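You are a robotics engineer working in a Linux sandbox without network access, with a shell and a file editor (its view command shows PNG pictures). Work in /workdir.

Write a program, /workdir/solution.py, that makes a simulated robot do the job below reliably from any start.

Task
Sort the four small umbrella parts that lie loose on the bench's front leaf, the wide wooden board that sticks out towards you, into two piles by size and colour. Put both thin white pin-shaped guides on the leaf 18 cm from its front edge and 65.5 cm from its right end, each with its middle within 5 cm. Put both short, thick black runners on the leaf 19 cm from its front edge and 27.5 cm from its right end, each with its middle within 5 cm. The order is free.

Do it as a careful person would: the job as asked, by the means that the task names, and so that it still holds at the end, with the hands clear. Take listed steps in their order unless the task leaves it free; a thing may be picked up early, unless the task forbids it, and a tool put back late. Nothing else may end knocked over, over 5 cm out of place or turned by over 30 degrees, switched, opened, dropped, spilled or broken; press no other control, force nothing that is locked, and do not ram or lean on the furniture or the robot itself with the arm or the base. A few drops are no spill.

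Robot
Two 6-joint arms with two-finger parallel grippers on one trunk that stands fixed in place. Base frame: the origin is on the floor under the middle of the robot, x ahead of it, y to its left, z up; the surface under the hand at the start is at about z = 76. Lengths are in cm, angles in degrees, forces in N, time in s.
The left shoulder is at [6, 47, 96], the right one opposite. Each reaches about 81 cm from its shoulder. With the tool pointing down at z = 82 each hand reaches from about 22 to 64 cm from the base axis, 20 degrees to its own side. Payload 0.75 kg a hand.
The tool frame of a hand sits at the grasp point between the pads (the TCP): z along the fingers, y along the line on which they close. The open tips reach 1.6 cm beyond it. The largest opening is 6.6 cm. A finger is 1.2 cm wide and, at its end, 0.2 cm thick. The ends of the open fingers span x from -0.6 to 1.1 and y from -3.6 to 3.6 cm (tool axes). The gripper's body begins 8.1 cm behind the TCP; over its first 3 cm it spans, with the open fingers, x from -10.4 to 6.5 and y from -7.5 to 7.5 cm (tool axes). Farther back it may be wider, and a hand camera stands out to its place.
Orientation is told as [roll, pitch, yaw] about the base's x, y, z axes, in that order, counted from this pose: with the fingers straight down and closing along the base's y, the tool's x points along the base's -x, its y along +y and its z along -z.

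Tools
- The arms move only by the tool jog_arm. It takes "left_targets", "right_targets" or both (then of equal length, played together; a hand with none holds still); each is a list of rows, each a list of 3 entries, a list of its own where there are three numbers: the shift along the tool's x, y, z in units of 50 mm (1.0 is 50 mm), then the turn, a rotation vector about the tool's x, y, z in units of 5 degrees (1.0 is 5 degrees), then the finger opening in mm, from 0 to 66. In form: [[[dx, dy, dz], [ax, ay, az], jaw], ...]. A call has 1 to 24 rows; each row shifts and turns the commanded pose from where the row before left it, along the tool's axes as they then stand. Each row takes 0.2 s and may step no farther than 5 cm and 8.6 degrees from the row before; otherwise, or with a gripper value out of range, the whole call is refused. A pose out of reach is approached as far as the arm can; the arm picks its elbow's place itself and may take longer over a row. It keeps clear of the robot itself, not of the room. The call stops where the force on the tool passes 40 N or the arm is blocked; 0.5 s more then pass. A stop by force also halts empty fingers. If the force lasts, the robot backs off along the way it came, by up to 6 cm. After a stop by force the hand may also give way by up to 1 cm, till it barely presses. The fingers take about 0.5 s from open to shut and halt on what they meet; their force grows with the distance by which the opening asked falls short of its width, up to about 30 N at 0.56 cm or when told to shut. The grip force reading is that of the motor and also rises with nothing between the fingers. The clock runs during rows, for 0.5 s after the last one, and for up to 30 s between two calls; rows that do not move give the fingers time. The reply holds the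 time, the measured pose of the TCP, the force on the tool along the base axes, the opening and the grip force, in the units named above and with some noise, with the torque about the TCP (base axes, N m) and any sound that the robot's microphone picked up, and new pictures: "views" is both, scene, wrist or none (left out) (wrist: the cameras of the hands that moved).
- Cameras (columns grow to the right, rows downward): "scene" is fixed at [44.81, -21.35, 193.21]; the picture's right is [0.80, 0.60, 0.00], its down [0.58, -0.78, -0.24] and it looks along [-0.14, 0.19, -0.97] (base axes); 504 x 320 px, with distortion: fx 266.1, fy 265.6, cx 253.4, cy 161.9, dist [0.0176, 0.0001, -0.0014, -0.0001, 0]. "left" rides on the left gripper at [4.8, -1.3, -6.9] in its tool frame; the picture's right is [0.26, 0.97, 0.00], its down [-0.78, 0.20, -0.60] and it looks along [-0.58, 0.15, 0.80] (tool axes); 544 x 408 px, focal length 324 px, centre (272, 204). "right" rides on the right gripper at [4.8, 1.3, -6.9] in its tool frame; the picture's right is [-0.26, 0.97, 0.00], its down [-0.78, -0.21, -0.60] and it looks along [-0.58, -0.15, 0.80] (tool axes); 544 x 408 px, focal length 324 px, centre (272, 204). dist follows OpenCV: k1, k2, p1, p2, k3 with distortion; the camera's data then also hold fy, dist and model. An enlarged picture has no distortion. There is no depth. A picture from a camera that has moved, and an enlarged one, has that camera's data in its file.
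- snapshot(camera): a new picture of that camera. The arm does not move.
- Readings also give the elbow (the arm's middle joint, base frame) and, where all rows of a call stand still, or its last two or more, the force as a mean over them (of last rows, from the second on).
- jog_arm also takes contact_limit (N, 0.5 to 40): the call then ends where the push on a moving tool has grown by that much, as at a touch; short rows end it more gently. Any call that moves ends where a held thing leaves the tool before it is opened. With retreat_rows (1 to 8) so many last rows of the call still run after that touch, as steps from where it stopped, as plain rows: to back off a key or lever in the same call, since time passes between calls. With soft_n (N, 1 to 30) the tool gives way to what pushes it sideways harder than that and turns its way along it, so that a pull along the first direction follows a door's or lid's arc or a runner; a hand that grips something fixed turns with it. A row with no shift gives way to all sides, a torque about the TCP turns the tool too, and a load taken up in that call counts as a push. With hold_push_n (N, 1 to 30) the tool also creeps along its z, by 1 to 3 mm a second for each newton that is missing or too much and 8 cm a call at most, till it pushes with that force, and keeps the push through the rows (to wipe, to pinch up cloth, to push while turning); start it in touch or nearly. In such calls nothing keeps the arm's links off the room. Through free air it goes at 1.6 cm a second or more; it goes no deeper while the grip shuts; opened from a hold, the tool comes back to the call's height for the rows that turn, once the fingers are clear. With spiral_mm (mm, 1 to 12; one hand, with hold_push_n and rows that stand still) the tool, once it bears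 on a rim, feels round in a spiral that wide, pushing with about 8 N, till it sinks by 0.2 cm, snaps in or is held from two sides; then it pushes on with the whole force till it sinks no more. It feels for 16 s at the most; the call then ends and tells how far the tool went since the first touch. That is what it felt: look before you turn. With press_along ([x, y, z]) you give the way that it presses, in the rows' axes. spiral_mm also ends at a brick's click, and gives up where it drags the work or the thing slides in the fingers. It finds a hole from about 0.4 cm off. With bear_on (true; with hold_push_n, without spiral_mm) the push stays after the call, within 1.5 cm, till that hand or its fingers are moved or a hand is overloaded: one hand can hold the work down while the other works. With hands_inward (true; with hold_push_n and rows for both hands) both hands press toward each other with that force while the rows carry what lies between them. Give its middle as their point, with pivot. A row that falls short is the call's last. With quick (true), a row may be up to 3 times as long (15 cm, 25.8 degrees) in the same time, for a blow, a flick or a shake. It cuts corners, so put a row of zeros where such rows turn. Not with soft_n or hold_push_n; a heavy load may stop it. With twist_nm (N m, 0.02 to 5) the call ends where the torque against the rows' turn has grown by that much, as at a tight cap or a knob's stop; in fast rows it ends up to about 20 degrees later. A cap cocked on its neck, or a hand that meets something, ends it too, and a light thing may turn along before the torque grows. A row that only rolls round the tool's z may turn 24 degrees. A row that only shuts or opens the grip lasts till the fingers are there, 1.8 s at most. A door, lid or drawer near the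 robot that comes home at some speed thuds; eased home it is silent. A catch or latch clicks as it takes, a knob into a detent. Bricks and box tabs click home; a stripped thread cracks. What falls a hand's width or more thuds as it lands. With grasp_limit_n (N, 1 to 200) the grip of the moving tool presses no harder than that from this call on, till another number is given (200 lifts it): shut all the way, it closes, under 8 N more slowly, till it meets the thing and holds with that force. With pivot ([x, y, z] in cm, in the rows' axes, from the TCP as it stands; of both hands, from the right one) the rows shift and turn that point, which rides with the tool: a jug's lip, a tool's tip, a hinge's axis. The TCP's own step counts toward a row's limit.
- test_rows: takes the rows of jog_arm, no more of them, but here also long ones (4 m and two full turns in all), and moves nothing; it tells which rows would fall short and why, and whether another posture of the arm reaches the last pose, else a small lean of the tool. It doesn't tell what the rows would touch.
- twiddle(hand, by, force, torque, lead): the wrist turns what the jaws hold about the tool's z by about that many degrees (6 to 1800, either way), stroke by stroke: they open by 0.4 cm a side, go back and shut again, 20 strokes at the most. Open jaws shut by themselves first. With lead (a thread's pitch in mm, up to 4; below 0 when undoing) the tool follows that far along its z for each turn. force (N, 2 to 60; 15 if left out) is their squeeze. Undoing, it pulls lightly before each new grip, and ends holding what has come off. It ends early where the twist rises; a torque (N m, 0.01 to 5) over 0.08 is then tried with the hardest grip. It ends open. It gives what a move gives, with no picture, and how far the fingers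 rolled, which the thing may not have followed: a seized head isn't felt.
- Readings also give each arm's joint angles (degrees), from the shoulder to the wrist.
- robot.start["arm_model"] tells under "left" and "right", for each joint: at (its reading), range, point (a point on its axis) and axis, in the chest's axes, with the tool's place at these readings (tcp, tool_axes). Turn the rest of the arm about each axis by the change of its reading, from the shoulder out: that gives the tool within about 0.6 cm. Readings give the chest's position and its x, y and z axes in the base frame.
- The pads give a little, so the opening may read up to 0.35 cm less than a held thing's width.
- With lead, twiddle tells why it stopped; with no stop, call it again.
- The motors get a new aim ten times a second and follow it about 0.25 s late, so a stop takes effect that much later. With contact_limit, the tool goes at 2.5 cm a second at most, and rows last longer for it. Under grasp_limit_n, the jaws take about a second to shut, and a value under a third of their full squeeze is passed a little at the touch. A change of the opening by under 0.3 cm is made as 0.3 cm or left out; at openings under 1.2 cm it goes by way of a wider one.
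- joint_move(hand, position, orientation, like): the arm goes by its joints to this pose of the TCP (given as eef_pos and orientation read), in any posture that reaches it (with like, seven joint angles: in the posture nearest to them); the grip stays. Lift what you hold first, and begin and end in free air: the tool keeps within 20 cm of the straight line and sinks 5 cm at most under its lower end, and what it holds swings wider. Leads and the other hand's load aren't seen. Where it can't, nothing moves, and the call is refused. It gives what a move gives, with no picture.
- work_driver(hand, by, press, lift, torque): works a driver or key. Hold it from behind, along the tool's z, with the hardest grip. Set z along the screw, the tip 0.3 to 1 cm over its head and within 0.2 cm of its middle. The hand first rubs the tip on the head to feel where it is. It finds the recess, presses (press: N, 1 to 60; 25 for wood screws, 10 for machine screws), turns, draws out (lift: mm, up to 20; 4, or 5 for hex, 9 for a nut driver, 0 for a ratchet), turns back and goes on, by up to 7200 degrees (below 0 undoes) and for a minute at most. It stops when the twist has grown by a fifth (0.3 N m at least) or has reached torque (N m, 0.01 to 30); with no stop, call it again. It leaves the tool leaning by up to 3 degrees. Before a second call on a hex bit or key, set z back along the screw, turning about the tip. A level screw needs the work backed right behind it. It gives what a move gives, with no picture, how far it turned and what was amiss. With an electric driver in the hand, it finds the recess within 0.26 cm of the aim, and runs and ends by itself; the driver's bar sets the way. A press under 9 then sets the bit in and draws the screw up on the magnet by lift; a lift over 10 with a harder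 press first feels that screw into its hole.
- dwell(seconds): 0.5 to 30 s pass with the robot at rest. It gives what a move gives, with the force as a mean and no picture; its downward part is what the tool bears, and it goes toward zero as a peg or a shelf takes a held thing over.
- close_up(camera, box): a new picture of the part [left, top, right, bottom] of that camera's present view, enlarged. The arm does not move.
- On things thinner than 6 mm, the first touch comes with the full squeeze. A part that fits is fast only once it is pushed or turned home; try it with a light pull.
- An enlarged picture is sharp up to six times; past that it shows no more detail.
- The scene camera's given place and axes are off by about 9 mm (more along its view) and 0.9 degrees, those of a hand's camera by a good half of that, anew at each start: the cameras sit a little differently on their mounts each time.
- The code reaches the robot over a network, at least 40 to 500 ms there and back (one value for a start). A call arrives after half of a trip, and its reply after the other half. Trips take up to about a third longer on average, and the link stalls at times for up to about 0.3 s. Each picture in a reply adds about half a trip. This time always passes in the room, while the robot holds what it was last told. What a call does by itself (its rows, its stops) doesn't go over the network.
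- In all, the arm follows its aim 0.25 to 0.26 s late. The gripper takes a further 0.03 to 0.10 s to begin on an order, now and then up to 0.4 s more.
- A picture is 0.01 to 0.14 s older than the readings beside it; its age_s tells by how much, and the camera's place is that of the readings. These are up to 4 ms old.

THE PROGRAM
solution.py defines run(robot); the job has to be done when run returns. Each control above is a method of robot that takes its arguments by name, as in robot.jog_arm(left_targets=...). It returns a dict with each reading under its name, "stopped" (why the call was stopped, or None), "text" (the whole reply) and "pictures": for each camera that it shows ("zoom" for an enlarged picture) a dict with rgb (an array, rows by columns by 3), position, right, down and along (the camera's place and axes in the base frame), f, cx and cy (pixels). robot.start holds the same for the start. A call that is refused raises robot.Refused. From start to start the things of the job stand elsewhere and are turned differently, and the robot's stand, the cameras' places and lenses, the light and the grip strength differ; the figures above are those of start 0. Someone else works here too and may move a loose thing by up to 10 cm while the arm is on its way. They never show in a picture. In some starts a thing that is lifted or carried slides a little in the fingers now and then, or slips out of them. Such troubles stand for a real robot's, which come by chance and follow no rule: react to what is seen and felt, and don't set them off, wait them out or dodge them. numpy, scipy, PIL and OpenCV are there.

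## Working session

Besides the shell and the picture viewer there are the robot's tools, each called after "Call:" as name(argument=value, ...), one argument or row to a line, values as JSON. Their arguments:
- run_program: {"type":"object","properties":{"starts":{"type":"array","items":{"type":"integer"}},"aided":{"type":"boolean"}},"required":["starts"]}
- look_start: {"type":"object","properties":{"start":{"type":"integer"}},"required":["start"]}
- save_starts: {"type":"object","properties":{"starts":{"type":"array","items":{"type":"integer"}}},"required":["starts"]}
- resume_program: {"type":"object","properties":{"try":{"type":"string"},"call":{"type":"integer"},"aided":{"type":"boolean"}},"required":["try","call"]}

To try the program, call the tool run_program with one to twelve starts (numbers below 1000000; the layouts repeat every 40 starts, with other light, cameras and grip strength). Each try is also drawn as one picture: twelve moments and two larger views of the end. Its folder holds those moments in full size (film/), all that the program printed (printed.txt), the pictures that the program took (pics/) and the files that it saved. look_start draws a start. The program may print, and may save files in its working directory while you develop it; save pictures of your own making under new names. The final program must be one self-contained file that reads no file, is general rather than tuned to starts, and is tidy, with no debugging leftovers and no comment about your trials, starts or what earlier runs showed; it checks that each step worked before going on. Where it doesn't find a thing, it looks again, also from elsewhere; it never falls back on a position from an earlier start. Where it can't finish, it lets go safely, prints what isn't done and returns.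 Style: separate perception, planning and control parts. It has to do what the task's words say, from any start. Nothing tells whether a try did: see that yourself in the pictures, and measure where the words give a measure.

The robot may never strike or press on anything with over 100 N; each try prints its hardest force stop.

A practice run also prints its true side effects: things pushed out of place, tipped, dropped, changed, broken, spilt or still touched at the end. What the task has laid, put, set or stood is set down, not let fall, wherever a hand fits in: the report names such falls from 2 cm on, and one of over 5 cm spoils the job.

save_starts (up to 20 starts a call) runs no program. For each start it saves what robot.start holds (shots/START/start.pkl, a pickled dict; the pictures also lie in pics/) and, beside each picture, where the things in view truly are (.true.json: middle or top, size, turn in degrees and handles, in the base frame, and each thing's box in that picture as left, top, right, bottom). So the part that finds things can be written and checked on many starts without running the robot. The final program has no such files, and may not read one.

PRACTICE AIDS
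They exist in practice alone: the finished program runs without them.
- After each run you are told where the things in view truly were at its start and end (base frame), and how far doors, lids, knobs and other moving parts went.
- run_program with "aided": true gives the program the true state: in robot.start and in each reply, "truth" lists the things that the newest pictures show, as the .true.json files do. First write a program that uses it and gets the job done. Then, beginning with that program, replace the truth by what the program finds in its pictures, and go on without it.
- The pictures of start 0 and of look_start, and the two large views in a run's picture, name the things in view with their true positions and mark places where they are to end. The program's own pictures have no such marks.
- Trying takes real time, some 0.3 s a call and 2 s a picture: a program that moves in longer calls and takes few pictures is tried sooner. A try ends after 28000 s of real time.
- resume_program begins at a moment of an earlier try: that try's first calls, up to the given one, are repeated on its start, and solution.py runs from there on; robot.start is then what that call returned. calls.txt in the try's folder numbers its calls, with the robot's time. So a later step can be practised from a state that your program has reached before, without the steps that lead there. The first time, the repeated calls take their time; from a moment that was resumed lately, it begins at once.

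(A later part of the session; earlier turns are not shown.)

```bash
cd /workdir/dev; ls; ls ../runs | tail -30; wc -l src/*; ls ../runs/024_start30 ../runs/024_start30/pics | head -40
```

```text
aided_job.py
an2.py
an3.py
build.sh
cast.py
cast2.py
cast3.py
data.py
debug.py
ds.pkl
e1.py
e2.py
e3.py
edit.py
ev0.py
ev1.py
ev10.py
ev11.py
ev12.py
ev2.py
ev3.py
ev4.py
ev5.py
ev6.py
ev7.py
ev8.py
ev9.py
fallback.py
fing.pkl
fing.py
fing2.py
hand.pkl
last.py
lib.py
lib0.py
logwrap.py
m.png
m2.png
mkds.py
modes.py
mont.py
peek.py
pick.py
res.py
rise.py
sc0.png
sc12.png
sc18.png
sc6.png
scramble.py
show.py
snap.py
snaps.py
src
src_v1
t.py
t84.py
tab.py
021_start293
021_start337
021_start84
022_start120
022_start121
022_start122
022_start123
022_start124
022_start125
022_start126
023_start20
023_start21
023_start22
023_start23
023_start24
023_start25
023_start26
023_start27
024_start28
024_start29
024_start30
024_start31
024_start32
024_start33
024_start34
024_start35
024_start36
024_start37
024_start38
024_start39
  158 src/a_head.py
  222 src/b_camera.py
  276 src/c_perc.py
  313 src/d_plan.py
  212 src/e_ctrl.py
  277 src/f_job.py
 1458 total
../runs/024_start30:
calls.txt
film
film.png
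pics
printed.txt
solution.py

../runs/024_start30/pics:
000_left.json
000_left.png
000_right.json
000_right.png
000_scene.json
000_scene.png
004_scene.json
004_scene.png
007_scene.json
007_scene.png
010_scene.json
010_scene.png
013_scene.json
013_scene.png
016_scene.json
016_scene.png
019_scene.json
019_scene.png
022_scene.json
022_scene.png
025_scene.json
025_scene.png
028_scene.json
028_scene.png
031_scene.json
031_scene.png
034_scene.json
034_scene.png
037_scene.json
037_scene.png
040_scene.json
```

```bash
cd /workdir/dev; cat src/a_head.py src/b_camera.py
```

```text
"""Sort the loose umbrella parts on the bench's front leaf into two piles.

The scene camera finds the leaf's edges and the parts. A hand camera then finds
one part relative to the fingers, the hand carries it to its pile and sets it down
by touch, and the scene camera checks the result. This repeats till all are in place.

Lengths are in cm and angles in degrees, in the base frame unless said otherwise.
"""
import itertools
from dataclasses import dataclass, replace
from functools import lru_cache
from typing import Optional

import cv2
import numpy as np
from scipy import ndimage
from scipy.optimize import least_squares, minimize
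from scipy.spatial import cKDTree
from scipy.spatial.transform import Rotation

# ======================================================================================
# The job, its parts and the robot
# ======================================================================================

GUIDE, RUNNER = "guide", "runner"
PARTS_PER_PILE = 2
PILE_ON_LEAF = {GUIDE: (18.0, 65.5), RUNNER: (19.0, 27.5)}  # from front edge, right end
PILE_HAND = {GUIDE: "left", RUNNER: "right"}
PILE_SPREAD = {GUIDE: 1.6, RUNNER: 2.0}  # how far from a pile's middle its parts go
PILE_GAP = {GUIDE: 1.5, RUNNER: 2.0}  # kept from the first part when setting the second down
PILE_RADIUS = {GUIDE: 3.4, RUNNER: 3.8}  # the 5 cm allowed, less the error of measuring

BENCH_Z = 76.0
LEAF_DEPTH, LEAF_LENGTH = 31, 125  # roughly; they only bound the searches
WOOD_COLOUR = (132.0, 87.0, 61.0)  # as a camera without a colour cast shows it
WORK_STRIP = (32.0, 50.0)  # the range of x in which the hands work: mostly bare wood
CLUTTER_HEIGHT = 5.0  # of the stock that lies behind the leaf

# A part is a row of cylinders: (from, to) along its axis from its middle, and radius.
PROFILE = {GUIDE: ((-2.8, -2.3, 0.16), (-2.3, 2.35, 0.23), (2.35, 2.8, 0.4)),
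           RUNNER: ((-1.6, 0.6, 0.8), (0.6, 1.6, 1.1))}
RUNNER_LENGTH = 3.2

TOOL_DOWN = np.diag([-1.0, 1.0, -1.0])
UP = np.array([0.0, 0.0, 1.0])
WIDE_OPEN = 6.6
TIP_Z = 1.6  # fingertips along the tool's z
PAD_X = 0.28  # middle of the pads along the tool's x
DECK_FRONT, DECK_TOP = 18.5, 83.5  # the robot's own deck, which carries the arms


class Setback(Exception):
    """A step did not work; the leaf has to be looked at anew."""


@dataclass(eq=False)
class Part:
    """A part on the bench. Its heading points to its thick end; None if it stands."""
    kind: str
    xy: np.ndarray
    heading: Optional[float]
    score: float = 1.0

    @property
    def stands(self):
        return self.heading is None

    @property
    def axis(self):
        return UP if self.stands else np.append(direction(self.heading), 0.0)

    @property
    def middle(self):
        lying_height = np.mean([radius for _, _, radius in PROFILE[self.kind]])
        return np.append(self.xy, BENCH_Z + (RUNNER_LENGTH / 2 if self.stands else lying_height))

    def shifted(self, shift):
        return replace(self, xy=self.xy + shift)

    def resembles(self, other, within):
        """Whether the other may be this same part, seen no more than so far off."""
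        if self.kind != other.kind or distance(self.xy, other.xy) > within:
            return False
        return self.kind == RUNNER or abs(wrapped(self.heading - other.heading, 180.0)) < 25.0

    def cylinders(self, rings=2, corners=16):
        """Points on the surface, one array for each of the part's cylinders."""
        side = np.array([1.0, 0.0, 0.0]) if self.stands else UP
        angle = np.linspace(0, 2 * np.pi, corners, endpoint=False)[:, None]
        circle = np.cos(angle) * side + np.sin(angle) * np.cross(self.axis, side)
        middle, axis = self.middle, self.axis
        return [np.vstack([middle + at * axis + radius * circle
                           for at in np.linspace(begin, end, rings)])
                for begin, end, radius in PROFILE[self.kind]]

    def surface(self):
        return np.vstack(self.cylinders(rings=8, corners=10))


@dataclass(eq=False)
class Pose:
    """A tool frame: the TCP's position and the tool's axes as columns."""
    position: np.ndarray
    axes: np.ndarray

    def to_base(self, points):
        return self.position + np.asarray(points) @ self.axes.T

    def to_tool(self, points):
        return (np.asarray(points) - self.position) @ self.axes

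    def raised(self, height):
        return Pose(self.position + height * UP, self.axes)

    def towards(self, other, share):
        turn = rotation(share * rotation_vector(other.axes @ self.axes.T))
        return Pose(self.position + share * (other.position - self.position), turn @ self.axes)


def direction(heading):
    return np.array([np.cos(np.radians(heading)), np.sin(np.radians(heading))])


def heading_of(vector):
    return float(np.degrees(np.arctan2(vector[1], vector[0])))


def wrapped(angle, period=360.0):
    return (angle + period / 2) % period - period / 2


def distance(a, b):
    return float(np.linalg.norm(np.subtract(a, b)))


def rotation(vector):
    return Rotation.from_rotvec(vector, degrees=True).as_matrix()


def rotation_vector(matrix):
    return Rotation.from_matrix(matrix).as_rotvec(degrees=True)


def tool_axes(roll_pitch_yaw):
    return Rotation.from_euler("xyz", roll_pitch_yaw, degrees=True).as_matrix() @ TOOL_DOWN


def finger_section(side, opening, back):
    """Corners of a finger's cross-section, this far back from its tip, in the tool frame.

    The order is: outer and inner one on the camera's side, inner and outer one opposite.
    """
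    near, far = 0.78 + 0.2 * back, -0.19 - 0.36 * back
    inner, outer = opening / 2 + 0.1 * back, opening / 2 + 0.2 + 0.45 * back
    corners = [(near, outer), (near, inner), (far, inner), (far, outer)]
    return np.array([(x, side * y, TIP_Z - back) for x, y in corners])


# ======================================================================================
# Perception
# ======================================================================================

@dataclass(eq=False)
class View:
    """A picture with its camera; axes holds right, down and along as columns."""
    rgb: np.ndarray
    position: np.ndarray
    axes: np.ndarray
    focal: np.ndarray
    centre: np.ndarray
    dist: np.ndarray
    hidden: Optional[np.ndarray] = None  # pixels that the fingers cover

    @classmethod
    def of(cls, picture):
        dist = picture.get("dist")
        return cls(rgb=np.asarray(picture["rgb"]),
                   position=np.array(picture["position"], float),
                   axes=np.column_stack([picture[name] for name in ("right", "down", "along")]),
                   focal=np.array([picture["f"], picture.get("fy") or picture["f"]]),
                   centre=np.array([picture["cx"], picture["cy"]]) - 0.5,
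                   dist=np.zeros(5) if dist is None else np.array(dist, float))

    @property
    def size(self):
        return np.array(self.rgb.shape[1::-1])

    def balanced(self, gains):
        """The view with its channels scaled; what was overexposed doesn't turn red."""
        return replace(self, rgb=np.minimum(self.rgb * gains, 255.0 * gains[1]).astype(np.float32))

    def project(self, points):
        local = (np.asarray(points) - self.position) @ self.axes
        depth = np.maximum(local[..., 2], 0.1)
        x, y = local[..., 0] / depth, local[..., 1] / depth
        if self.dist.any():
            k1, k2, p1, p2, k3 = self.dist
            r2 = x * x + y * y
            radial = 1 + r2 * (k1 + r2 * (k2 + r2 * k3))
            x, y = (x * radial + 2 * p1 * x * y + p2 * (r2 + 2 * x * x),
                    y * radial + 2 * p2 * x * y + p1 * (r2 + 2 * y * y))
        return np.stack([x, y], axis=-1) * self.focal + self.centre

    def shows(self, xy, margin=0.0):
        """Whether the bench is in the picture this far all round a place."""
        ring = [np.append(xy + margin * direction(angle), BENCH_Z) for angle in range(0, 360, 45)]
        pixels = self.project(ring)
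        if not np.all((pixels >= 0) & (pixels <= self.size - 1)):
            return False
        return self.hidden is None or not self.hidden[tuple(pixels.astype(int).T[::-1])].any()


def sample(image, pixels):
    return cv2.remap(image, pixels.astype(np.float32), None, cv2.INTER_LINEAR)


class TopView:
    """A picture laid onto a square of a level plane; rows run along x, columns along y."""

    def __init__(self, view, middle, reach, cell, height=0.0):
        self.cell = cell
        self.origin = np.asarray(middle, float) - reach
        count = int(2 * reach / cell) + 1
        self.places = self.origin + cell * np.moveaxis(np.indices((count, count)), 0, -1)
        level = np.full((count, count, 1), BENCH_Z + height)
        pixels = view.project(np.concatenate([self.places, level], axis=-1))
        smooth = cv2.GaussianBlur(view.rgb.astype(np.float32), (0, 0), 0.7)
        self.rgb = sample(smooth, pixels)
        shown = np.ones(view.rgb.shape[:2], np.float32)
        if view.hidden is not None:
            shown[view.hidden] = 0
        self.shown = sample(shown, pixels) > 0.99

    def disc(self, diameter):
        size = 2 * int(round(diameter / self.cell / 2)) + 1
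        return cv2.getStructuringElement(cv2.MORPH_ELLIPSE, (size, size))

    def levelled(self, layer, operation, diameter):
        """A layer without its bright (MORPH_OPEN) or dark (MORPH_CLOSE) details."""
        return cv2.morphologyEx(cv2.blur(layer, (3, 3)), operation, self.disc(diameter))

    def opened(self, mask, diameter):
        return cv2.morphologyEx(mask.astype(np.uint8), cv2.MORPH_OPEN, self.disc(diameter)) > 0

    def closed(self, mask, diameter):
        return cv2.morphologyEx(mask.astype(np.uint8), cv2.MORPH_CLOSE, self.disc(diameter)) > 0


def colour_gains(view):
    """The gains that undo a camera's brightness and colour cast, judged by the bench's wood."""
    top = TopView(view, middle=(np.mean(WORK_STRIP), 0.0), reach=40.0, cell=0.5)
    wood = top.rgb[top.shown & (np.digitize(top.places[..., 0], WORK_STRIP) == 1)]
    return WOOD_COLOUR / np.maximum(np.median(np.vstack([wood, WOOD_COLOUR]), axis=0), 1.0)


def tint(rgb):
    """High for the wood, about half that in a shadow, and low for anything grey."""
    return rgb[..., 0] - 0.9 * rgb[..., 1]


def redness(rgb):
    """About 0.4 for the wood, lit or shaded, and 0 for anything grey."""
    return (rgb[..., 0] - rgb[..., 1]) / (rgb[..., 0] + 15.0)


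# ---- The leaf ------------------------------------------------------------------------

@dataclass(eq=False)
class Leaf:
    """The leaf's front right corner, its axes (rows: backwards, leftwards), and the
    places on the bench that other things take up."""
    corner: np.ndarray
    axes: np.ndarray
    clutter: Optional[np.ndarray] = None
    end_shows: bool = True  # if not, the corner is only where the picture ends

    def place(self, from_front, from_right):
        return self.corner + np.array([from_front, from_right]) @ self.axes

    def measure(self, xy):
        return (xy - self.corner) @ self.axes.T

    def pile(self, kind):
        return self.place(*PILE_ON_LEAF[kind])

    def shifted(self, shift):
        return replace(self, corner=self.corner + shift, clutter=self.clutter + shift)

    def ending_at(self, xy):
        return replace(self, corner=self.place(0.0, self.measure(xy)[1]))

    def spans(self, places):
        """Which of these places lie between the leaf's front and back."""
        from_front = self.measure(places)[..., 0]
        return (from_front > 1.5) & (from_front < LEAF_DEPTH - 3.0)

    def is_free(self, places, overhang=1.0):
        """Which of these places lie on the bench and beside the clutter."""
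        free = np.all(self.measure(places) > -overhang, axis=-1)
        return free & (cKDTree(self.clutter).query(places, distance_upper_bound=2.0)[0] > 1.3)


def densest(values, width):
    """Mask of the largest group of values that lie within this width."""
    ordered = np.sort(np.append(values, np.inf))
    counts = np.searchsorted(ordered, ordered + width) - np.arange(len(ordered))
    low = ordered[np.argmax(counts)]
    return (values >= low) & (values <= low + width)


class Wood:
    """The largest stretch of wood in a top view, and its edges."""

    def __init__(self, top):
        self.top = top
        red = redness(top.rgb) * top.shown
        reddish = red > 0.55 * np.median(np.append(red[red > 0.2], 0.4))
        labels, _ = ndimage.label(top.closed(top.opened(reddish, 1.0), 1.0))
        self.mask = labels == 1 + np.argmax(np.bincount(labels.ravel(), minlength=2)[1:])

    def _rim(self, axis):
        """Where the wood begins along x (axis 0) or y (axis 1), with something darker before it."""
        top, gap = self.top, int(round(1.0 / self.top.cell))
        red = top.rgb[..., 0]
        first = self.mask & (np.cumsum(self.mask, axis) == 1)
        darker_before = np.roll(red, gap, axis) < np.roll(red, -gap, axis)
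        inside = ndimage.binary_erosion(top.shown, iterations=gap)
        return top.places[first & darker_before & inside] - top.cell / 2

    def front_edge(self):
        """A point on the front edge and the leaf's axes, or None if too little of it shows."""
        rim = self._rim(0)
        groups = [densest(rim @ direction(angle), 0.8) for angle in np.arange(-30, 30, 0.25)]
        edge = rim[max(groups, key=np.count_nonzero)]
        if len(edge) * self.top.cell < 40.0:
            return None
        turn = -np.degrees(np.arctan(np.polyfit(edge[:, 1], edge[:, 0], 1)[0]))
        return edge.mean(axis=0), np.array([direction(turn), direction(turn + 90)])

    def right_end(self, leaf):
        """A point on the leaf's right end, or None if too little of it shows."""
        rim = self._rim(1)
        rim = rim[leaf.spans(rim)]
        edge = rim[densest(leaf.measure(rim)[:, 1], 0.8)]
        return edge.mean(axis=0) if len(edge) * self.top.cell >= 4.0 else None


def find_leaf(view):
    """The leaf in a whole scene picture, or None if its front edge doesn't show."""
    top = TopView(view, middle=(60.0, 0.0), reach=90.0, cell=0.25)
    wood = Wood(top)
    front = wood.front_edge()
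    if front is None:
        return None
    leaf = Leaf(*front)
    end = wood.right_end(leaf)
    if end is None:
        shown = top.places[wood.mask & leaf.spans(top.places)]
        leaf = replace(leaf.ending_at(shown[np.argmin(shown[:, 1])]), end_shows=False)
    else:
        leaf = leaf.ending_at(end)
    on_bench = np.all(leaf.measure(top.places) > [3.0, 1.5], axis=-1) & top.shown
    wood_colour = np.median(top.rgb[wood.mask], axis=0)
    return replace(leaf, clutter=find_clutter(top, on_bench, wood_colour))


def find_clutter(top, on_bench, wood_colour):
    """The places taken up by dark things larger than any part, with their thin or shiny ends."""
    grey = redness(top.rgb) / redness(wood_colour)
    dark = (grey < 0.55) & (top.rgb[..., 0] < 0.6 * wood_colour[0])
    labels, _ = ndimage.label(top.opened(top.closed(dark & on_bench, 0.5), 0.5))
    large = (np.bincount(labels.ravel()) * top.cell ** 2 > 25)[labels] & (labels > 0)
    ground_tint = top.levelled(tint(top.rgb), cv2.MORPH_CLOSE, 10.0)
    not_wood = tint(top.rgb) < 0.55 * np.maximum(ground_tint, 0.85 * tint(wood_colour))
    whole = ndimage.binary_dilation(large, iterations=int(10 / top.cell),
                                    mask=top.closed((not_wood | large) & on_bench, 0.5))
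    clutter = ndimage.binary_fill_holes(top.closed(whole, 2.0))
    return top.places[::2, ::2][clutter[::2, ::2]]
```

Call:
look_start(
  start=30,
)

```text
time_s: 0.0
left_eef_pos: [38.42, 46.03, 107.36]
left_orientation: [0.1, 0.5, -0.1]
left_force: [-0.2, -0.3, -0.9]
left_moment: [0.0, -0.01, 0.01]
left_opening: 6.59
left_finger_force: 0.0
left_joint angles: [1.8, -6.2, 0.0, 94.6, -0.1, 92.2, 1.6]
left_elbow: [8.7, 46.91, 126.49]
right_eef_pos: [28.9, 0.91, 94.1]
right_orientation: [-0.8, 0.3, 0.1]
right_force: [-0.1, 0.0, -0.3]
right_moment: [0.05, -0.02, 0.0]
right_opening: 6.59
right_finger_force: 0.1
right_joint angles: [64.5, 38.9, 0.0, 54.1, 0.0, 87.9, 64.3]
right_elbow: [16.1, -25.79, 115.61]
chest position: [0.02, -0.01, 96.01]
chest axes: [[1.0, 0.0, 0.0], [0.0, 1.0, 0.0], [0.0, 0.0, 1.0]]
pictures: runs/025_start30/pics/000_scene.png, runs/025_start30/pics/000_right.png, runs/025_start30/pics/000_left.png
```

View /workdir/runs/025_start30/pics/000_scene.png

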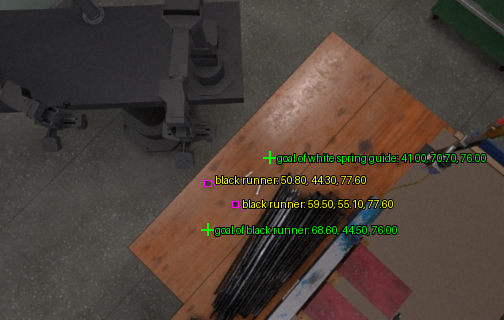

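```bash
cd /workdir/dev; cat src/c_perc.py
```

```text
# ---- The parts -----------------------------------------------------------------------

GUESS_SCORE, LIKELY_SCORE, SURE_SCORE = 0.33, 0.55, 0.72  # of an outline's match, 0 to 1


def ramp(values, none_at, full_at):
    return np.clip((values - none_at) / (full_at - none_at), 0.0, 1.0)


def white_streaks(top):
    """How much each cell looks thin and white (0 to 1), and the cells where one can tell."""
    red, blue = top.rgb[..., 0], top.rgb[..., 2]
    ground_red, ground_blue = (top.levelled(layer, cv2.MORPH_OPEN, 1.7) for layer in (red, blue))
    rise = blue - ground_blue
    peak = np.maximum(cv2.dilate(rise, top.disc(1.3)), 25.0 + 0.2 * ground_blue)
    evidence = ramp(rise / peak, 0.25, 0.65) * ramp(redness(top.rgb), 0.3, 0.2)
    return evidence, top.shown & (ground_red > 40.0)


def black_spots(top):
    """How much each cell looks small and black (0 to 1), and the cells where one can tell.

    Shadows and knots keep more of the wood's tint than black things do.
    """
    red, tinted = top.rgb[..., 0], tint(top.rgb)
    ground_red, ground_tint = (np.maximum(top.levelled(layer, cv2.MORPH_CLOSE, 4.5), 1.0)
                               for layer in (red, tinted))
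    evidence = ramp(tinted / ground_tint, 0.65, 0.3) * ramp(red / ground_red, 0.9, 0.75)
    return evidence, top.shown & (ground_tint > 10.0 + 0.15 * ground_red)


class PartFinder:
    """Finds parts of one kind round a place by matching their outlines to a picture."""
    EVIDENCE = {GUIDE: white_streaks, RUNNER: black_spots}
    PLANE_HEIGHT = {GUIDE: 0.3, RUNNER: 1.8}
    HEADINGS = {GUIDE: [*range(0, 180, 6)], RUNNER: [None, *range(0, 360, 45)]}
    RIM = 0.4  # the band round an outline that ought to be bare

    def __init__(self, view, kind, middle, reach, cell, range_play=0.0):
        """range_play is the share by which the camera's distance from the bench may be off."""
        self.view, self.kind, self.range_play = view, kind, range_play
        self.middle = np.asarray(middle, float)
        self.top = TopView(view, middle, reach, cell, self.PLANE_HEIGHT[kind])
        evidence, telling = self.EVIDENCE[kind](self.top)
        self.layers = [(evidence * telling).astype(np.float32), telling.astype(np.float32)]

    def _outline(self, part, shift=0.0):
        """The first cell of a patch, and how much of its cells the part and its rim cover."""
        eye, plane = self.view.position, BENCH_Z + self.PLANE_HEIGHT[self.kind]
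        rays = np.array(part.cylinders()) + shift - eye
        xy = eye[:2] + rays[..., :2] * (plane - eye[2]) / np.minimum(rays[..., 2:], -1.0)
        cells = (xy - self.top.origin) / self.top.cell
        border = self.RIM / self.top.cell + 2
        first = np.floor(cells.min(axis=(0, 1)) - border).astype(int)
        shape = np.ceil(cells.max(axis=(0, 1)) + border).astype(int) - first
        fine = np.zeros(3 * shape, np.uint8)
        for points in 3 * (cells - first) + 1:
            hull = cv2.convexHull(np.round(16 * points[:, ::-1]).astype(np.int32))
            cv2.fillConvexPoly(fine, hull, 255, shift=4)
        inside = cv2.resize(fine, shape[::-1], interpolation=cv2.INTER_AREA) / np.float32(255)
        return first, inside, cv2.dilate(inside, self.top.disc(2 * self.RIM)) - inside

    @staticmethod
    def _contrast(inside, rim, total):
        """The mean evidence inside an outline less that on its rim; less if much is hidden."""
        (covered, told), (spilt, rim_told) = total(inside), total(rim)
        return (covered / np.maximum(told, 0.7 * inside.sum())
                + (rim_told - spilt) / np.maximum(rim_told, 0.55 * rim.sum()) - 1.0)

    def _match(self, part, shift):
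        """An outline's score, and by how many cells the evidence prevails inside it."""
        first, inside, rim = self._outline(part, shift)
        move = np.float32([[1, 0, -first[1]], [0, 1, -first[0]]])
        evidence, telling = (cv2.warpAffine(layer, move, inside.shape[::-1])
                             for layer in self.layers)
        score = self._contrast(inside, rim,
                               lambda mask: (np.vdot(mask, evidence), np.vdot(mask, telling)))
        return score, np.vdot(inside, 2 * evidence - telling)

    def _score_map(self, heading):
        """The scores of a part with this heading cell by cell, and its place at the first."""
        first, inside, rim = self._outline(Part(self.kind, self.middle, heading))
        scores = self._contrast(inside, rim, lambda mask: [
            cv2.filter2D(layer, -1, mask, borderType=cv2.BORDER_CONSTANT) for layer in self.layers])
        return scores, self.middle - self.top.cell * (first + np.array(inside.shape) // 2)

    def _shows_bore(self, point):
        """How plainly (0 to 1) the dark bore of a runner standing there shows in its top."""
        ring = np.array([np.append(direction(angle), 0.0) for angle in range(0, 360, 20)])
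        pixels = self.view.project(point + RUNNER_LENGTH / 2 * UP + [0.25 * ring, 0.72 * ring])
        green = sample(self.view.rgb, pixels)[..., 1]
        bore, face = np.median(green[0]), np.percentile(green[1], 20)
        return ramp((face + 8.0) / (bore + 8.0), 1.4, 2.2)

    def _fit(self, guess):
        """The part that matches best near a guess, and its shift along the line of sight."""
        def varied(change):
            heading = None if guess.stands else guess.heading + 20.0 * change[2]
            part = replace(guess, xy=guess.xy + change[:2], heading=heading)
            return part, self.range_play * np.tanh(change[3]) * (part.middle - self.view.position)

        def misfit(change):
            score, gain = self._match(*varied(change))
            return 0.05 * change[3] ** 2 - score - gain / area

        area = self._outline(guess)[1].sum()
        options = dict(initial_simplex=0.3 * np.vstack([np.zeros(4), np.eye(4)]),
                       xatol=0.03, fatol=0.003, maxfev=200)
        result = minimize(misfit, np.zeros(4), method="Nelder-Mead", options=options)
        part, shift = varied(result.x)
        bonus = 0.1 * self._shows_bore(part.middle + shift) if part.stands else 0.0
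        return replace(part, score=float(self._match(part, shift)[0] + bonus)), shift

    def _cells(self, part, shift):
        """The cells that a part covers."""
        first, inside, _ = self._outline(part, shift)
        move = np.float32([[1, 0, first[1]], [0, 1, first[0]]])
        return cv2.dilate(cv2.warpAffine(inside, move, self.top.shown.shape[::-1]), None) > 0

    def find(self, where, most=5):
        """The likely parts at the places for which where() is true."""
        headings = self.HEADINGS[self.kind]
        maps = [self._score_map(heading) for heading in headings]
        peaks = np.max([scores for scores, _ in maps], axis=0)
        peaks[peaks > GUESS_SCORE] *= where(self.top.places[peaks > GUESS_SCORE])
        parts = []
        for _ in range(most):
            cell = np.unravel_index(np.argmax(peaks), peaks.shape)
            if peaks[cell] <= GUESS_SCORE:
                break
            from_first = self.top.cell * np.array(cell)
            guesses = [Part(self.kind, first + from_first, heading, scores[cell])
                       for heading, (scores, first) in zip(headings, maps)]
            lying = plainest_first(guess for guess in guesses if not guess.stands)[0]
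            guesses = [lying, replace(lying, heading=lying.heading + 180.0),
                       *(guess for guess in guesses if guess.stands)]
            part, shift = max(map(self._fit, guesses), key=lambda fit: fit[0].score)
            covered = self._cells(part, shift)
            near_peak = np.linalg.norm(self.top.places - self.top.places[cell], axis=-1) < 0.7
            peaks[covered | near_peak] = 0
            if part.score >= LIKELY_SCORE and where(part.xy):
                parts.append(part)
                self.layers = [layer * ~covered for layer in self.layers]
        return parts


def plainest_first(parts):
    return sorted(parts, key=lambda part: -part.score)


def parts_from_above(view, middle, leaf):
    """The parts that lie wholly within a close-up of the scene camera."""
    finders = [PartFinder(view, kind, middle, reach=23.0, cell=0.1) for kind in PROFILE]
    return [part for finder in finders for part in finder.find(leaf.is_free)
            if view.shows(part.xy, margin=3.0)]


def parts_from_hand(view, middle, reach, leaf):
    """The parts that a hand camera shows within this reach of a place."""
    def where(places):
        near = np.linalg.norm(places - middle, axis=-1) < reach
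        return near & leaf.is_free(places, overhang=5.0)

    finders = [PartFinder(view, kind, middle, reach + 6.0, cell=0.07, range_play=0.3)
               for kind in PROFILE]
    return [part for finder in finders for part in finder.find(where)]


def recognise(target, expected, seen, within):
    """Which of the parts seen is the target, or None.

    It is the one whose shift also lays the other expected parts best over those seen.
    """
    def misfit(candidate):
        shift = candidate.xy - target.xy
        gaps = [min([2.5] + [distance(part.xy, other.xy + shift)
                             for other in expected if other.kind == part.kind])
                for part in seen if part.score >= SURE_SCORE]
        return sum(gaps) + np.linalg.norm(shift) / within - 5.0 * min(candidate.score, 0.8)

    return min((part for part in seen if part.resembles(target, within)), key=misfit, default=None)


# ---- The hand cameras ----------------------------------------------------------------

class HandCamera:
    """A hand's camera. Its true place on the hand is found from the open fingers it shows."""

    def __init__(self, picture, pose):
        view = View.of(picture)
        self.mount = replace(view, position=pose.to_tool(view.position),
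                             axes=pose.axes.T @ view.axes)
        self.shades, self.offset = [], np.zeros(3)
        self.gains = colour_gains(self._raw_view(picture, pose))

    def _finger_edges(self, offsets):
        """Pixels on the fingers' outlines and the outward normals, for a camera this far off."""
        pixels, normals = [], []
        for side in (-1, 1):
            tip, root = (finger_section(side, WIDE_OPEN, back) for back in (0.0, 2.7))
            for begin, end in ((root[0], tip[0]), (tip[1], tip[2]), (tip[2], root[2])):
                line = self.mount.project(np.linspace(begin, end, 10)[1:-1] - offsets[..., None, :])
                normal = np.gradient(line, axis=-2)[..., ::-1] * [-side, side]
                pixels.append(line)
                normals.append(normal / np.linalg.norm(normal, axis=-1, keepdims=True))
        return np.concatenate(pixels, axis=-2), np.concatenate(normals, axis=-2)

    def _mount_offset(self):
        """How far the camera sits from its given place, in the tool frame."""
        shade = np.mean(self.shades, axis=0)

        def step(pixels, normals, width):
            return sample(shade, pixels + width * normals) - sample(shade, pixels - width * normals)

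        grid = np.array(list(itertools.product(np.linspace(-1.5, 1.5, 26), repeat=3)))
        offset = grid[np.argmax(np.tanh(4 * step(*self._finger_edges(grid), 3.0)).mean(axis=1))]
        for span in (5, 3):
            pixels, normals = self._finger_edges(offset)
            ways = np.arange(-span, span, 0.25)
            steps = step(pixels + ways[:, None, None] * normals, normals, 0.5)
            edges = pixels + ways[steps.argmax(axis=0), None] * normals
            weights = ramp(steps.max(axis=0), 0.03, 0.1)

            def misfit(offset):
                gaps = np.sum((self._finger_edges(offset)[0] - edges) * normals, axis=1)
                return np.append(weights * gaps, offset / 0.5)

            offset = least_squares(misfit, offset, loss="soft_l1").x
        return offset

    def view(self, picture, pose):
        """The view of a picture taken in this pose with the fingers wide open."""
        return self._raw_view(picture, pose).balanced(self.gains)

    def _raw_view(self, picture, pose):
        rgb = np.asarray(picture["rgb"])
        if len(self.shades) < 6:
            red = cv2.GaussianBlur(rgb[..., 0].astype(np.float32), (0, 0), 1)
            self.shades.append(np.log(red + 40))
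            self.offset = self._mount_offset()
        hidden = np.zeros(rgb.shape[:2], np.uint8)
        for side in (-1, 1):
            corners = np.vstack([finger_section(side, WIDE_OPEN, back) for back in (0.0, 7.5)])
            hull = cv2.convexHull(self.mount.project(corners - self.offset).astype(np.int32))
            cv2.fillConvexPoly(hidden, hull, 1)
        return replace(self.mount, rgb=rgb, hidden=cv2.dilate(hidden, np.ones((9, 9))) > 0,
                       position=pose.to_base(self.mount.position + self.offset),
                       axes=pose.axes @ self.mount.axes)


@dataclass(eq=False)
class Sighting:
    """Where a part seemed to be, and where the camera and the TCP then were."""
    part: Part
    eye: np.ndarray
    tcp: np.ndarray


def triangulate(sightings):
    """The part where the lines of sight meet, once the hand's unknown tilt is allowed for."""
    part = sightings[-1].part
    tilt_error, sight_error = 3.0, 0.4

    def misfit(unknown):
        middle, tilt = np.append(unknown[:2], part.middle[2]), unknown[2:]
        misses = [tilt / tilt_error]
        for sighting in sightings:
            if sighting.part.stands == part.stands:
                seen = sighting.part.middle - sighting.eye
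                due = sighting.tcp + (middle - sighting.tcp) @ rotation(tilt) - sighting.eye
                misses.append(np.degrees(np.cross(seen, due) / (seen @ due)) / sight_error)
        return np.concatenate(misses)

    return replace(part, xy=least_squares(misfit, np.append(part.xy, np.zeros(3))).x[:2])
```

```bash
cd /workdir/dev; cat src/d_plan.py
```

```text
# ======================================================================================
# Planning
# ======================================================================================

WRIST_TO_TCP = 20.0
LEAST_REACH, EASY_REACH, HARD_REACH, FULL_REACH = 22.0, 53.0, 58.3, 59.7  # shoulder to wrist
MAX_WRIST_TURN = 115.0  # from the line shoulder to hand
MAX_TURN = 155.0  # in one move, so that the shorter way round is the right one
ROOM_WANTED = 1.5  # between the hand and other things
PASSING_HEIGHT = RUNNER_LENGTH + 1.1  # clears a standing runner
CARRY_HEIGHT = 2.5
RELAY_COST = 50.0  # of having the other hand bring a part nearer first
STYLES = ((0, 0), (0, 0), (-16, -30), (8, 30), (-24, 0))  # preferred pitch and turn, try by try


@dataclass(eq=False)
class Layout:
    """The leaf and the parts found on it."""
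    leaf: Leaf
    parts: list

    def shifted(self, shift):
        return Layout(self.leaf.shifted(shift), [part.shifted(shift) for part in self.parts])

    def including(self, parts, same_within):
        """The layout with the plainest of the old and the newly seen parts."""
        fresh = [part for part in parts
                 if not any(part.resembles(old, same_within) and old.score >= part.score
                            for old in self.parts)]
        kept = [old for old in self.parts
                if not any(old.resembles(part, same_within) for part in fresh)]
        ranked = [plainest_first(part for part in kept + fresh if part.kind == kind)
                  for kind in PROFILE]
        return Layout(self.leaf, [part for parts in ranked for part in parts[:PARTS_PER_PILE]])

    def sure(self):
        return Layout(self.leaf, [part for part in self.parts if part.score >= SURE_SCORE])

    def strangers(self, parts, within):
        """Those of the plainly seen parts that the layout doesn't have there."""
        return [part for part in parts if part.score >= SURE_SCORE and self.leaf.is_free(part.xy)
                and not any(part.resembles(own, within) for own in self.parts)]

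    def missing(self, score=SURE_SCORE):
        """The kinds of which too few parts have been seen this plainly."""
        kinds = [part.kind for part in self.parts if part.score >= score]
        return [kind for kind in PROFILE if kinds.count(kind) < PARTS_PER_PILE]

    def way_left(self, part):
        return distance(part.xy, self.leaf.pile(part.kind))

    def misplaced(self):
        """Indices of the parts still to be moved: tall ones first, of each kind the nearer one."""
        order = sorted(self.parts, key=lambda part: (part.score < SURE_SCORE, part.kind == GUIDE,
                                                     self.way_left(part)))
        return [self.parts.index(part) for part in order
                if self.way_left(part) > PILE_RADIUS[part.kind]]

    def obstacles(self, index, more=()):
        """What is in the way of a hand that moves this part."""
        return Obstacles([*self.parts[:index], *self.parts[index + 1:], *more], self.leaf.clutter)


def places_to_search(leaf, hints):
    """The hints and then places all over the leaf, those between the piles first."""
    grid = [leaf.place(from_front, from_right) for from_front in range(1, LEAF_DEPTH + 5, 3)
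            for from_right in range(1, LEAF_LENGTH, 3)]
    between = (leaf.pile(GUIDE) + leaf.pile(RUNNER)) / 2
    return [*hints, *sorted(grid, key=lambda place: distance(place, between))]


@lru_cache(maxsize=None)
def hand_points(opening):
    """Points on the fingers and on the underside of the gripper, in the tool frame."""
    sections = [finger_section(side, opening, back)
                for side in (-1, 1) for back in (0.0, 0.7, 1.5, 2.3, 3.2, 4.2, 5.5)]
    middles = [(section + np.roll(section, 1, axis=0)) / 2 for section in sections]
    rail = itertools.product((-3.0, 3.0), (-7.5, -4.0, 4.0, 7.5), (-8.1,))
    bracket = itertools.product((-10.4, -7.0), (-3.5, 0.0, 3.5), (-8.1,))
    camera = itertools.product((4.0, 6.5), (-3.0, 0.0, 3.0), (-6.5,))
    return np.vstack(sections + middles + [list(rail), list(bracket), list(camera)])


class Obstacles:
    """What a hand has to keep clear of: other parts, the clutter and the robot's deck."""

    def __init__(self, parts, clutter):
        self.parts = cKDTree(np.vstack([np.empty((0, 3))] + [part.surface() for part in parts]))
        self.clutter = cKDTree(clutter)

    def room(self, points):
        """The least distance of these points from any obstacle."""
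        beside_clutter = self.clutter.query(points[:, :2], distance_upper_bound=10.0)[0]
        gaps = [self.parts.query(points)[0],
                np.maximum(beside_clutter, points[:, 2] - BENCH_Z - CLUTTER_HEIGHT),
                np.maximum(points[:, 0] - DECK_FRONT, points[:, 2] - DECK_TOP)]
        return float(np.min(gaps))

    def crowding(self, points, wanted=ROOM_WANTED):
        """A cost that grows as the points get less room than wanted."""
        return 150.0 * max(0.0, 1.0 - self.room(points) / wanted) ** 2


@dataclass(eq=False)
class Grasp:
    """A way to hold a part. The tool is pitched about the line on which the fingers close,
    rolled across that line and then turned about the vertical."""
    part: Part
    roll: float
    pitch: float
    yaw: float
    cost: float = 0.0

    @property
    def opening(self):
        return 2.4 if self.part.kind == GUIDE else 4.0

    @property
    def widths(self):
        """The least and the greatest opening that means the part is held."""
        return (0.15, 0.95) if self.part.kind == GUIDE else (1.0, 2.5)

    def pose(self):
        """The tool's pose: a guide's middle between the tips, a runner's crown between the pads."""
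        part = self.part
        if part.kind == GUIDE:
            along_part, along_tool = 0.0, 1.25
        else:
            along_part, along_tool = (1.0, 0.3) if part.stands else (0.8, 0.7)
        lean = Rotation.from_euler("yxz", [self.pitch, self.roll, self.yaw], degrees=True)
        axes = lean.as_matrix() @ TOOL_DOWN
        return Pose(part.middle + along_part * part.axis - axes @ [PAD_X, 0.0, along_tool], axes)

    def over(self, height, stand_back=0.0):
        """The pose drawn back along the tool till the wide open tips are this high."""
        pose = self.pose()
        lowest = pose.to_base(hand_points(WIDE_OPEN))[:, 2].min()
        back = (BENCH_Z + height - lowest) / -pose.axes[2, 2]
        sideways = np.append(-stand_back * direction(self.yaw), 0.0)
        return Pose(pose.to_base([0.0, 0.0, -back]) + sideways, pose.axes)

    def touching(self, opening):
        """The pose, raised where a fingertip would otherwise be below the bench."""
        pose = self.pose()
        return pose.raised(max(0.0, BENCH_Z - pose.to_base(hand_points(opening))[:, 2].min()))

    def far_look(self):
        return self.over(12.0, stand_back=4.0)

    def near_look(self):
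        return self.over(PASSING_HEIGHT + 0.3, stand_back=0.0 if self.part.stands else 1.5)

    def entry(self):
        return self.over(PASSING_HEIGHT)


def stretch(shoulder, pose):
    return distance(pose.to_base([0.0, 0.0, -WRIST_TO_TCP]), shoulder)


def strain(shoulder, pose):
    """A cost for stretching the arm, whose friction then reads as a large force."""
    reach = stretch(shoulder, pose)
    return np.inf if reach > HARD_REACH else 1.2 * max(0.0, reach - EASY_REACH) ** 2


def body_clears_bench(pose):
    points = hand_points(0.0)
    return pose.to_base(points[points[:, 2] < -6])[:, 2].min() > BENCH_Z + 2.2


def cheapest(options, extra_cost):
    """The option with the least sum of its own cost and an extra cost, which may be infinite."""
    best = None
    for option in sorted(options, key=lambda option: option.cost):
        if best is not None and option.cost >= best.cost:
            break
        total = option.cost + extra_cost(option)
        if total < (np.inf if best is None else best.cost):
            best = replace(option, cost=total)
    return best


def plan_grasp(shoulder, part, goal, obstacles, style=STYLES[0], like=None):
    """The most upright grasp that has room and is in reach, also at the goal; or None.

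    Far parts need a leaning tool; a lying part may also be taken a little askew, as the
    fingers turn it into line. With like, grasps close to that one are preferred.
    """
    outward = heading_of(part.xy - shoulder[:2])
    if part.stands:
        yaws = [(outward + turn, 0.0) for turn in range(-110, 111, 10)]
        rolls = (0,)
    else:
        skews = (0, -12, 12, -24, 24) if part.kind == GUIDE else (0, -12, 12)
        yaws = [(part.heading + flip + skew, skew) for flip in (0, 180) for skew in skews]
        rolls = range(-24, 25, 4)
    options = []
    for (yaw, skew), pitch, roll in itertools.product(yaws, range(-44, 29, 4), rolls):
        yaw, lean = outward + wrapped(yaw - outward), pitch - style[0]
        cost = (0.4 * abs(lean) + 0.02 * lean ** 2 + abs(roll) + 0.1 * roll ** 2
                + 0.9 * abs(skew) + 0.06 * abs(yaw - 0.6 * outward - style[1]))
        if like is not None:
            cost += 0.4 * distance([roll, pitch, yaw], [like.roll, like.pitch, like.yaw])
        slack = 0.0 if like is None else 10.0
        if abs(yaw - outward) <= MAX_WRIST_TURN + slack and abs(yaw) <= MAX_TURN + slack:
            options.append(Grasp(part, roll, pitch, yaw, cost))

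    def extra_cost(grasp):
        pose = grasp.pose()
        cost = strain(shoulder, pose)
        if cost == np.inf or not body_clears_bench(pose):
            return np.inf
        release = Grasp(replace(part, xy=goal), 0.0, grasp.pitch, heading_of(goal - shoulder[:2]))
        return (max(cost, strain(shoulder, grasp.far_look()), strain(shoulder, release.pose()))
                + obstacles.crowding(pose.to_base(hand_points(grasp.opening))))

    return cheapest(options, extra_cost)


@dataclass(eq=False)
class Errand:
    """A hand's task: to take a part of the layout to within a radius of a place on the leaf.

    With a spread, the part goes that far beyond the place, so that the next one fits
    beside it on the near side.
    """
    side: str
    index: int
    place: tuple
    radius: float
    room: float
    spread: float = 0.0


def plan_errand(shoulders, layout, index):
    """The errand that brings a part to its pile, or nearer to the hand that can; or None."""
    part, leaf, obstacles = layout.parts[index], layout.leaf, layout.obstacles(index)
    first = sum(layout.parts[other].kind == part.kind for other in layout.misplaced()) > 1
    spread = PILE_SPREAD[part.kind] if first else 0.0
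    between_arms = (9.0, leaf.measure(np.mean(list(shoulders.values()), axis=0)[:2])[1])
    options = []
    for side in shoulders:
        to_pile = Errand(side, index, PILE_ON_LEAF[part.kind], radius=2.7,
                         room=PILE_GAP[part.kind], spread=spread)
        options.append((0.0 if side == PILE_HAND[part.kind] else RELAY_COST, to_pile))
        if side != PILE_HAND[part.kind] and distance(part.xy, leaf.place(*between_arms)) > 7.0:
            options.append((RELAY_COST, Errand(side, index, between_arms, radius=5.0, room=3.0)))
    costs = []
    for cost, errand in options:
        grasp = plan_grasp(shoulders[errand.side], part, leaf.place(*errand.place), obstacles)
        costs.append(np.inf if grasp is None else cost + grasp.cost)
    return options[np.argmin(costs)][1] if min(costs) < np.inf else None


def plan_release(shoulder, grasp, middle, errand, obstacles):
    """How to set the held part down near the middle of an errand's place, or None."""
    begin = grasp.pose()
    outward = heading_of(middle - shoulder[:2])
    onward = heading_of(middle - grasp.part.xy)
    steps = np.linspace(-errand.radius, errand.radius, 13)
    shifts = [np.array(shift) for shift in itertools.product(steps, steps)
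              if np.hypot(*shift) <= errand.radius]
    options = []
    for turn in range(-180, 181, 15):
        yaw = grasp.yaw + turn
        if abs(yaw - outward) > MAX_WRIST_TURN or max(abs(turn), abs(yaw)) > MAX_TURN:
            continue
        part, wish = grasp.part, errand.spread * direction(onward)
        if not part.stands:
            part = replace(part, heading=yaw + 180.0 * round((part.heading - grasp.yaw) / 180))
        if part.kind == GUIDE:
            wish = errand.spread * direction(onward + wrapped(yaw + 90 - onward, 180.0))
        options += [Grasp(replace(part, xy=middle + shift), 0.0, grasp.pitch, yaw,
                          cost=8.0 * distance(shift, wish) + 0.03 * abs(turn)
                          + 0.04 * abs(yaw - outward))
                    for shift in shifts]

    def extra_cost(release):
        pose = release.pose()
        if any(stretch(shoulder, begin.towards(pose, share)) > HARD_REACH for share in (0.3, 0.6)):
            return np.inf
        points = np.vstack([pose.to_base(hand_points(release.opening)), release.part.surface()])
        return strain(shoulder, pose) + obstacles.crowding(points, errand.room)

    return cheapest(options, extra_cost)


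def plan_carry_height(grasp, release, obstacles):
    """How high to lift the part: no higher than its straight way needs."""
    begin, end = grasp.pose(), release.pose()
    points = np.vstack([hand_points(grasp.widths[1]), begin.to_tool(grasp.part.surface())])
    way = [begin.towards(end, share).raised(CARRY_HEIGHT) for share in np.linspace(0, 1, 30)]
    rooms = [obstacles.room(pose.to_base(points)) for pose in way]
    enough = min(ROOM_WANTED, rooms[0] - 0.1, rooms[-1] - 0.1)
    return CARRY_HEIGHT if min(rooms) >= max(enough, 0.8) else PASSING_HEIGHT


def plan_lookout(shoulder, place):
    """A stance whose far and near looks show a place, or None if none is in easy reach."""
    for pitch in (0, -15, -30):
        stance = Grasp(Part(GUIDE, place, 0.0), 0, pitch, heading_of(place - shoulder[:2]))
        if LEAST_REACH < stretch(shoulder, stance.far_look()) < EASY_REACH + 2.0:
            return stance
    return None


def parking_pose(shoulder, aside=0.0):
    """A pose beside the work, out of the scene camera's way."""
    outward = np.sign(shoulder[1]) * (23.0 + aside)
    return Pose(np.append(shoulder[:2] + 23.0 * direction(outward), BENCH_Z + 22.0), TOOL_DOWN)
```

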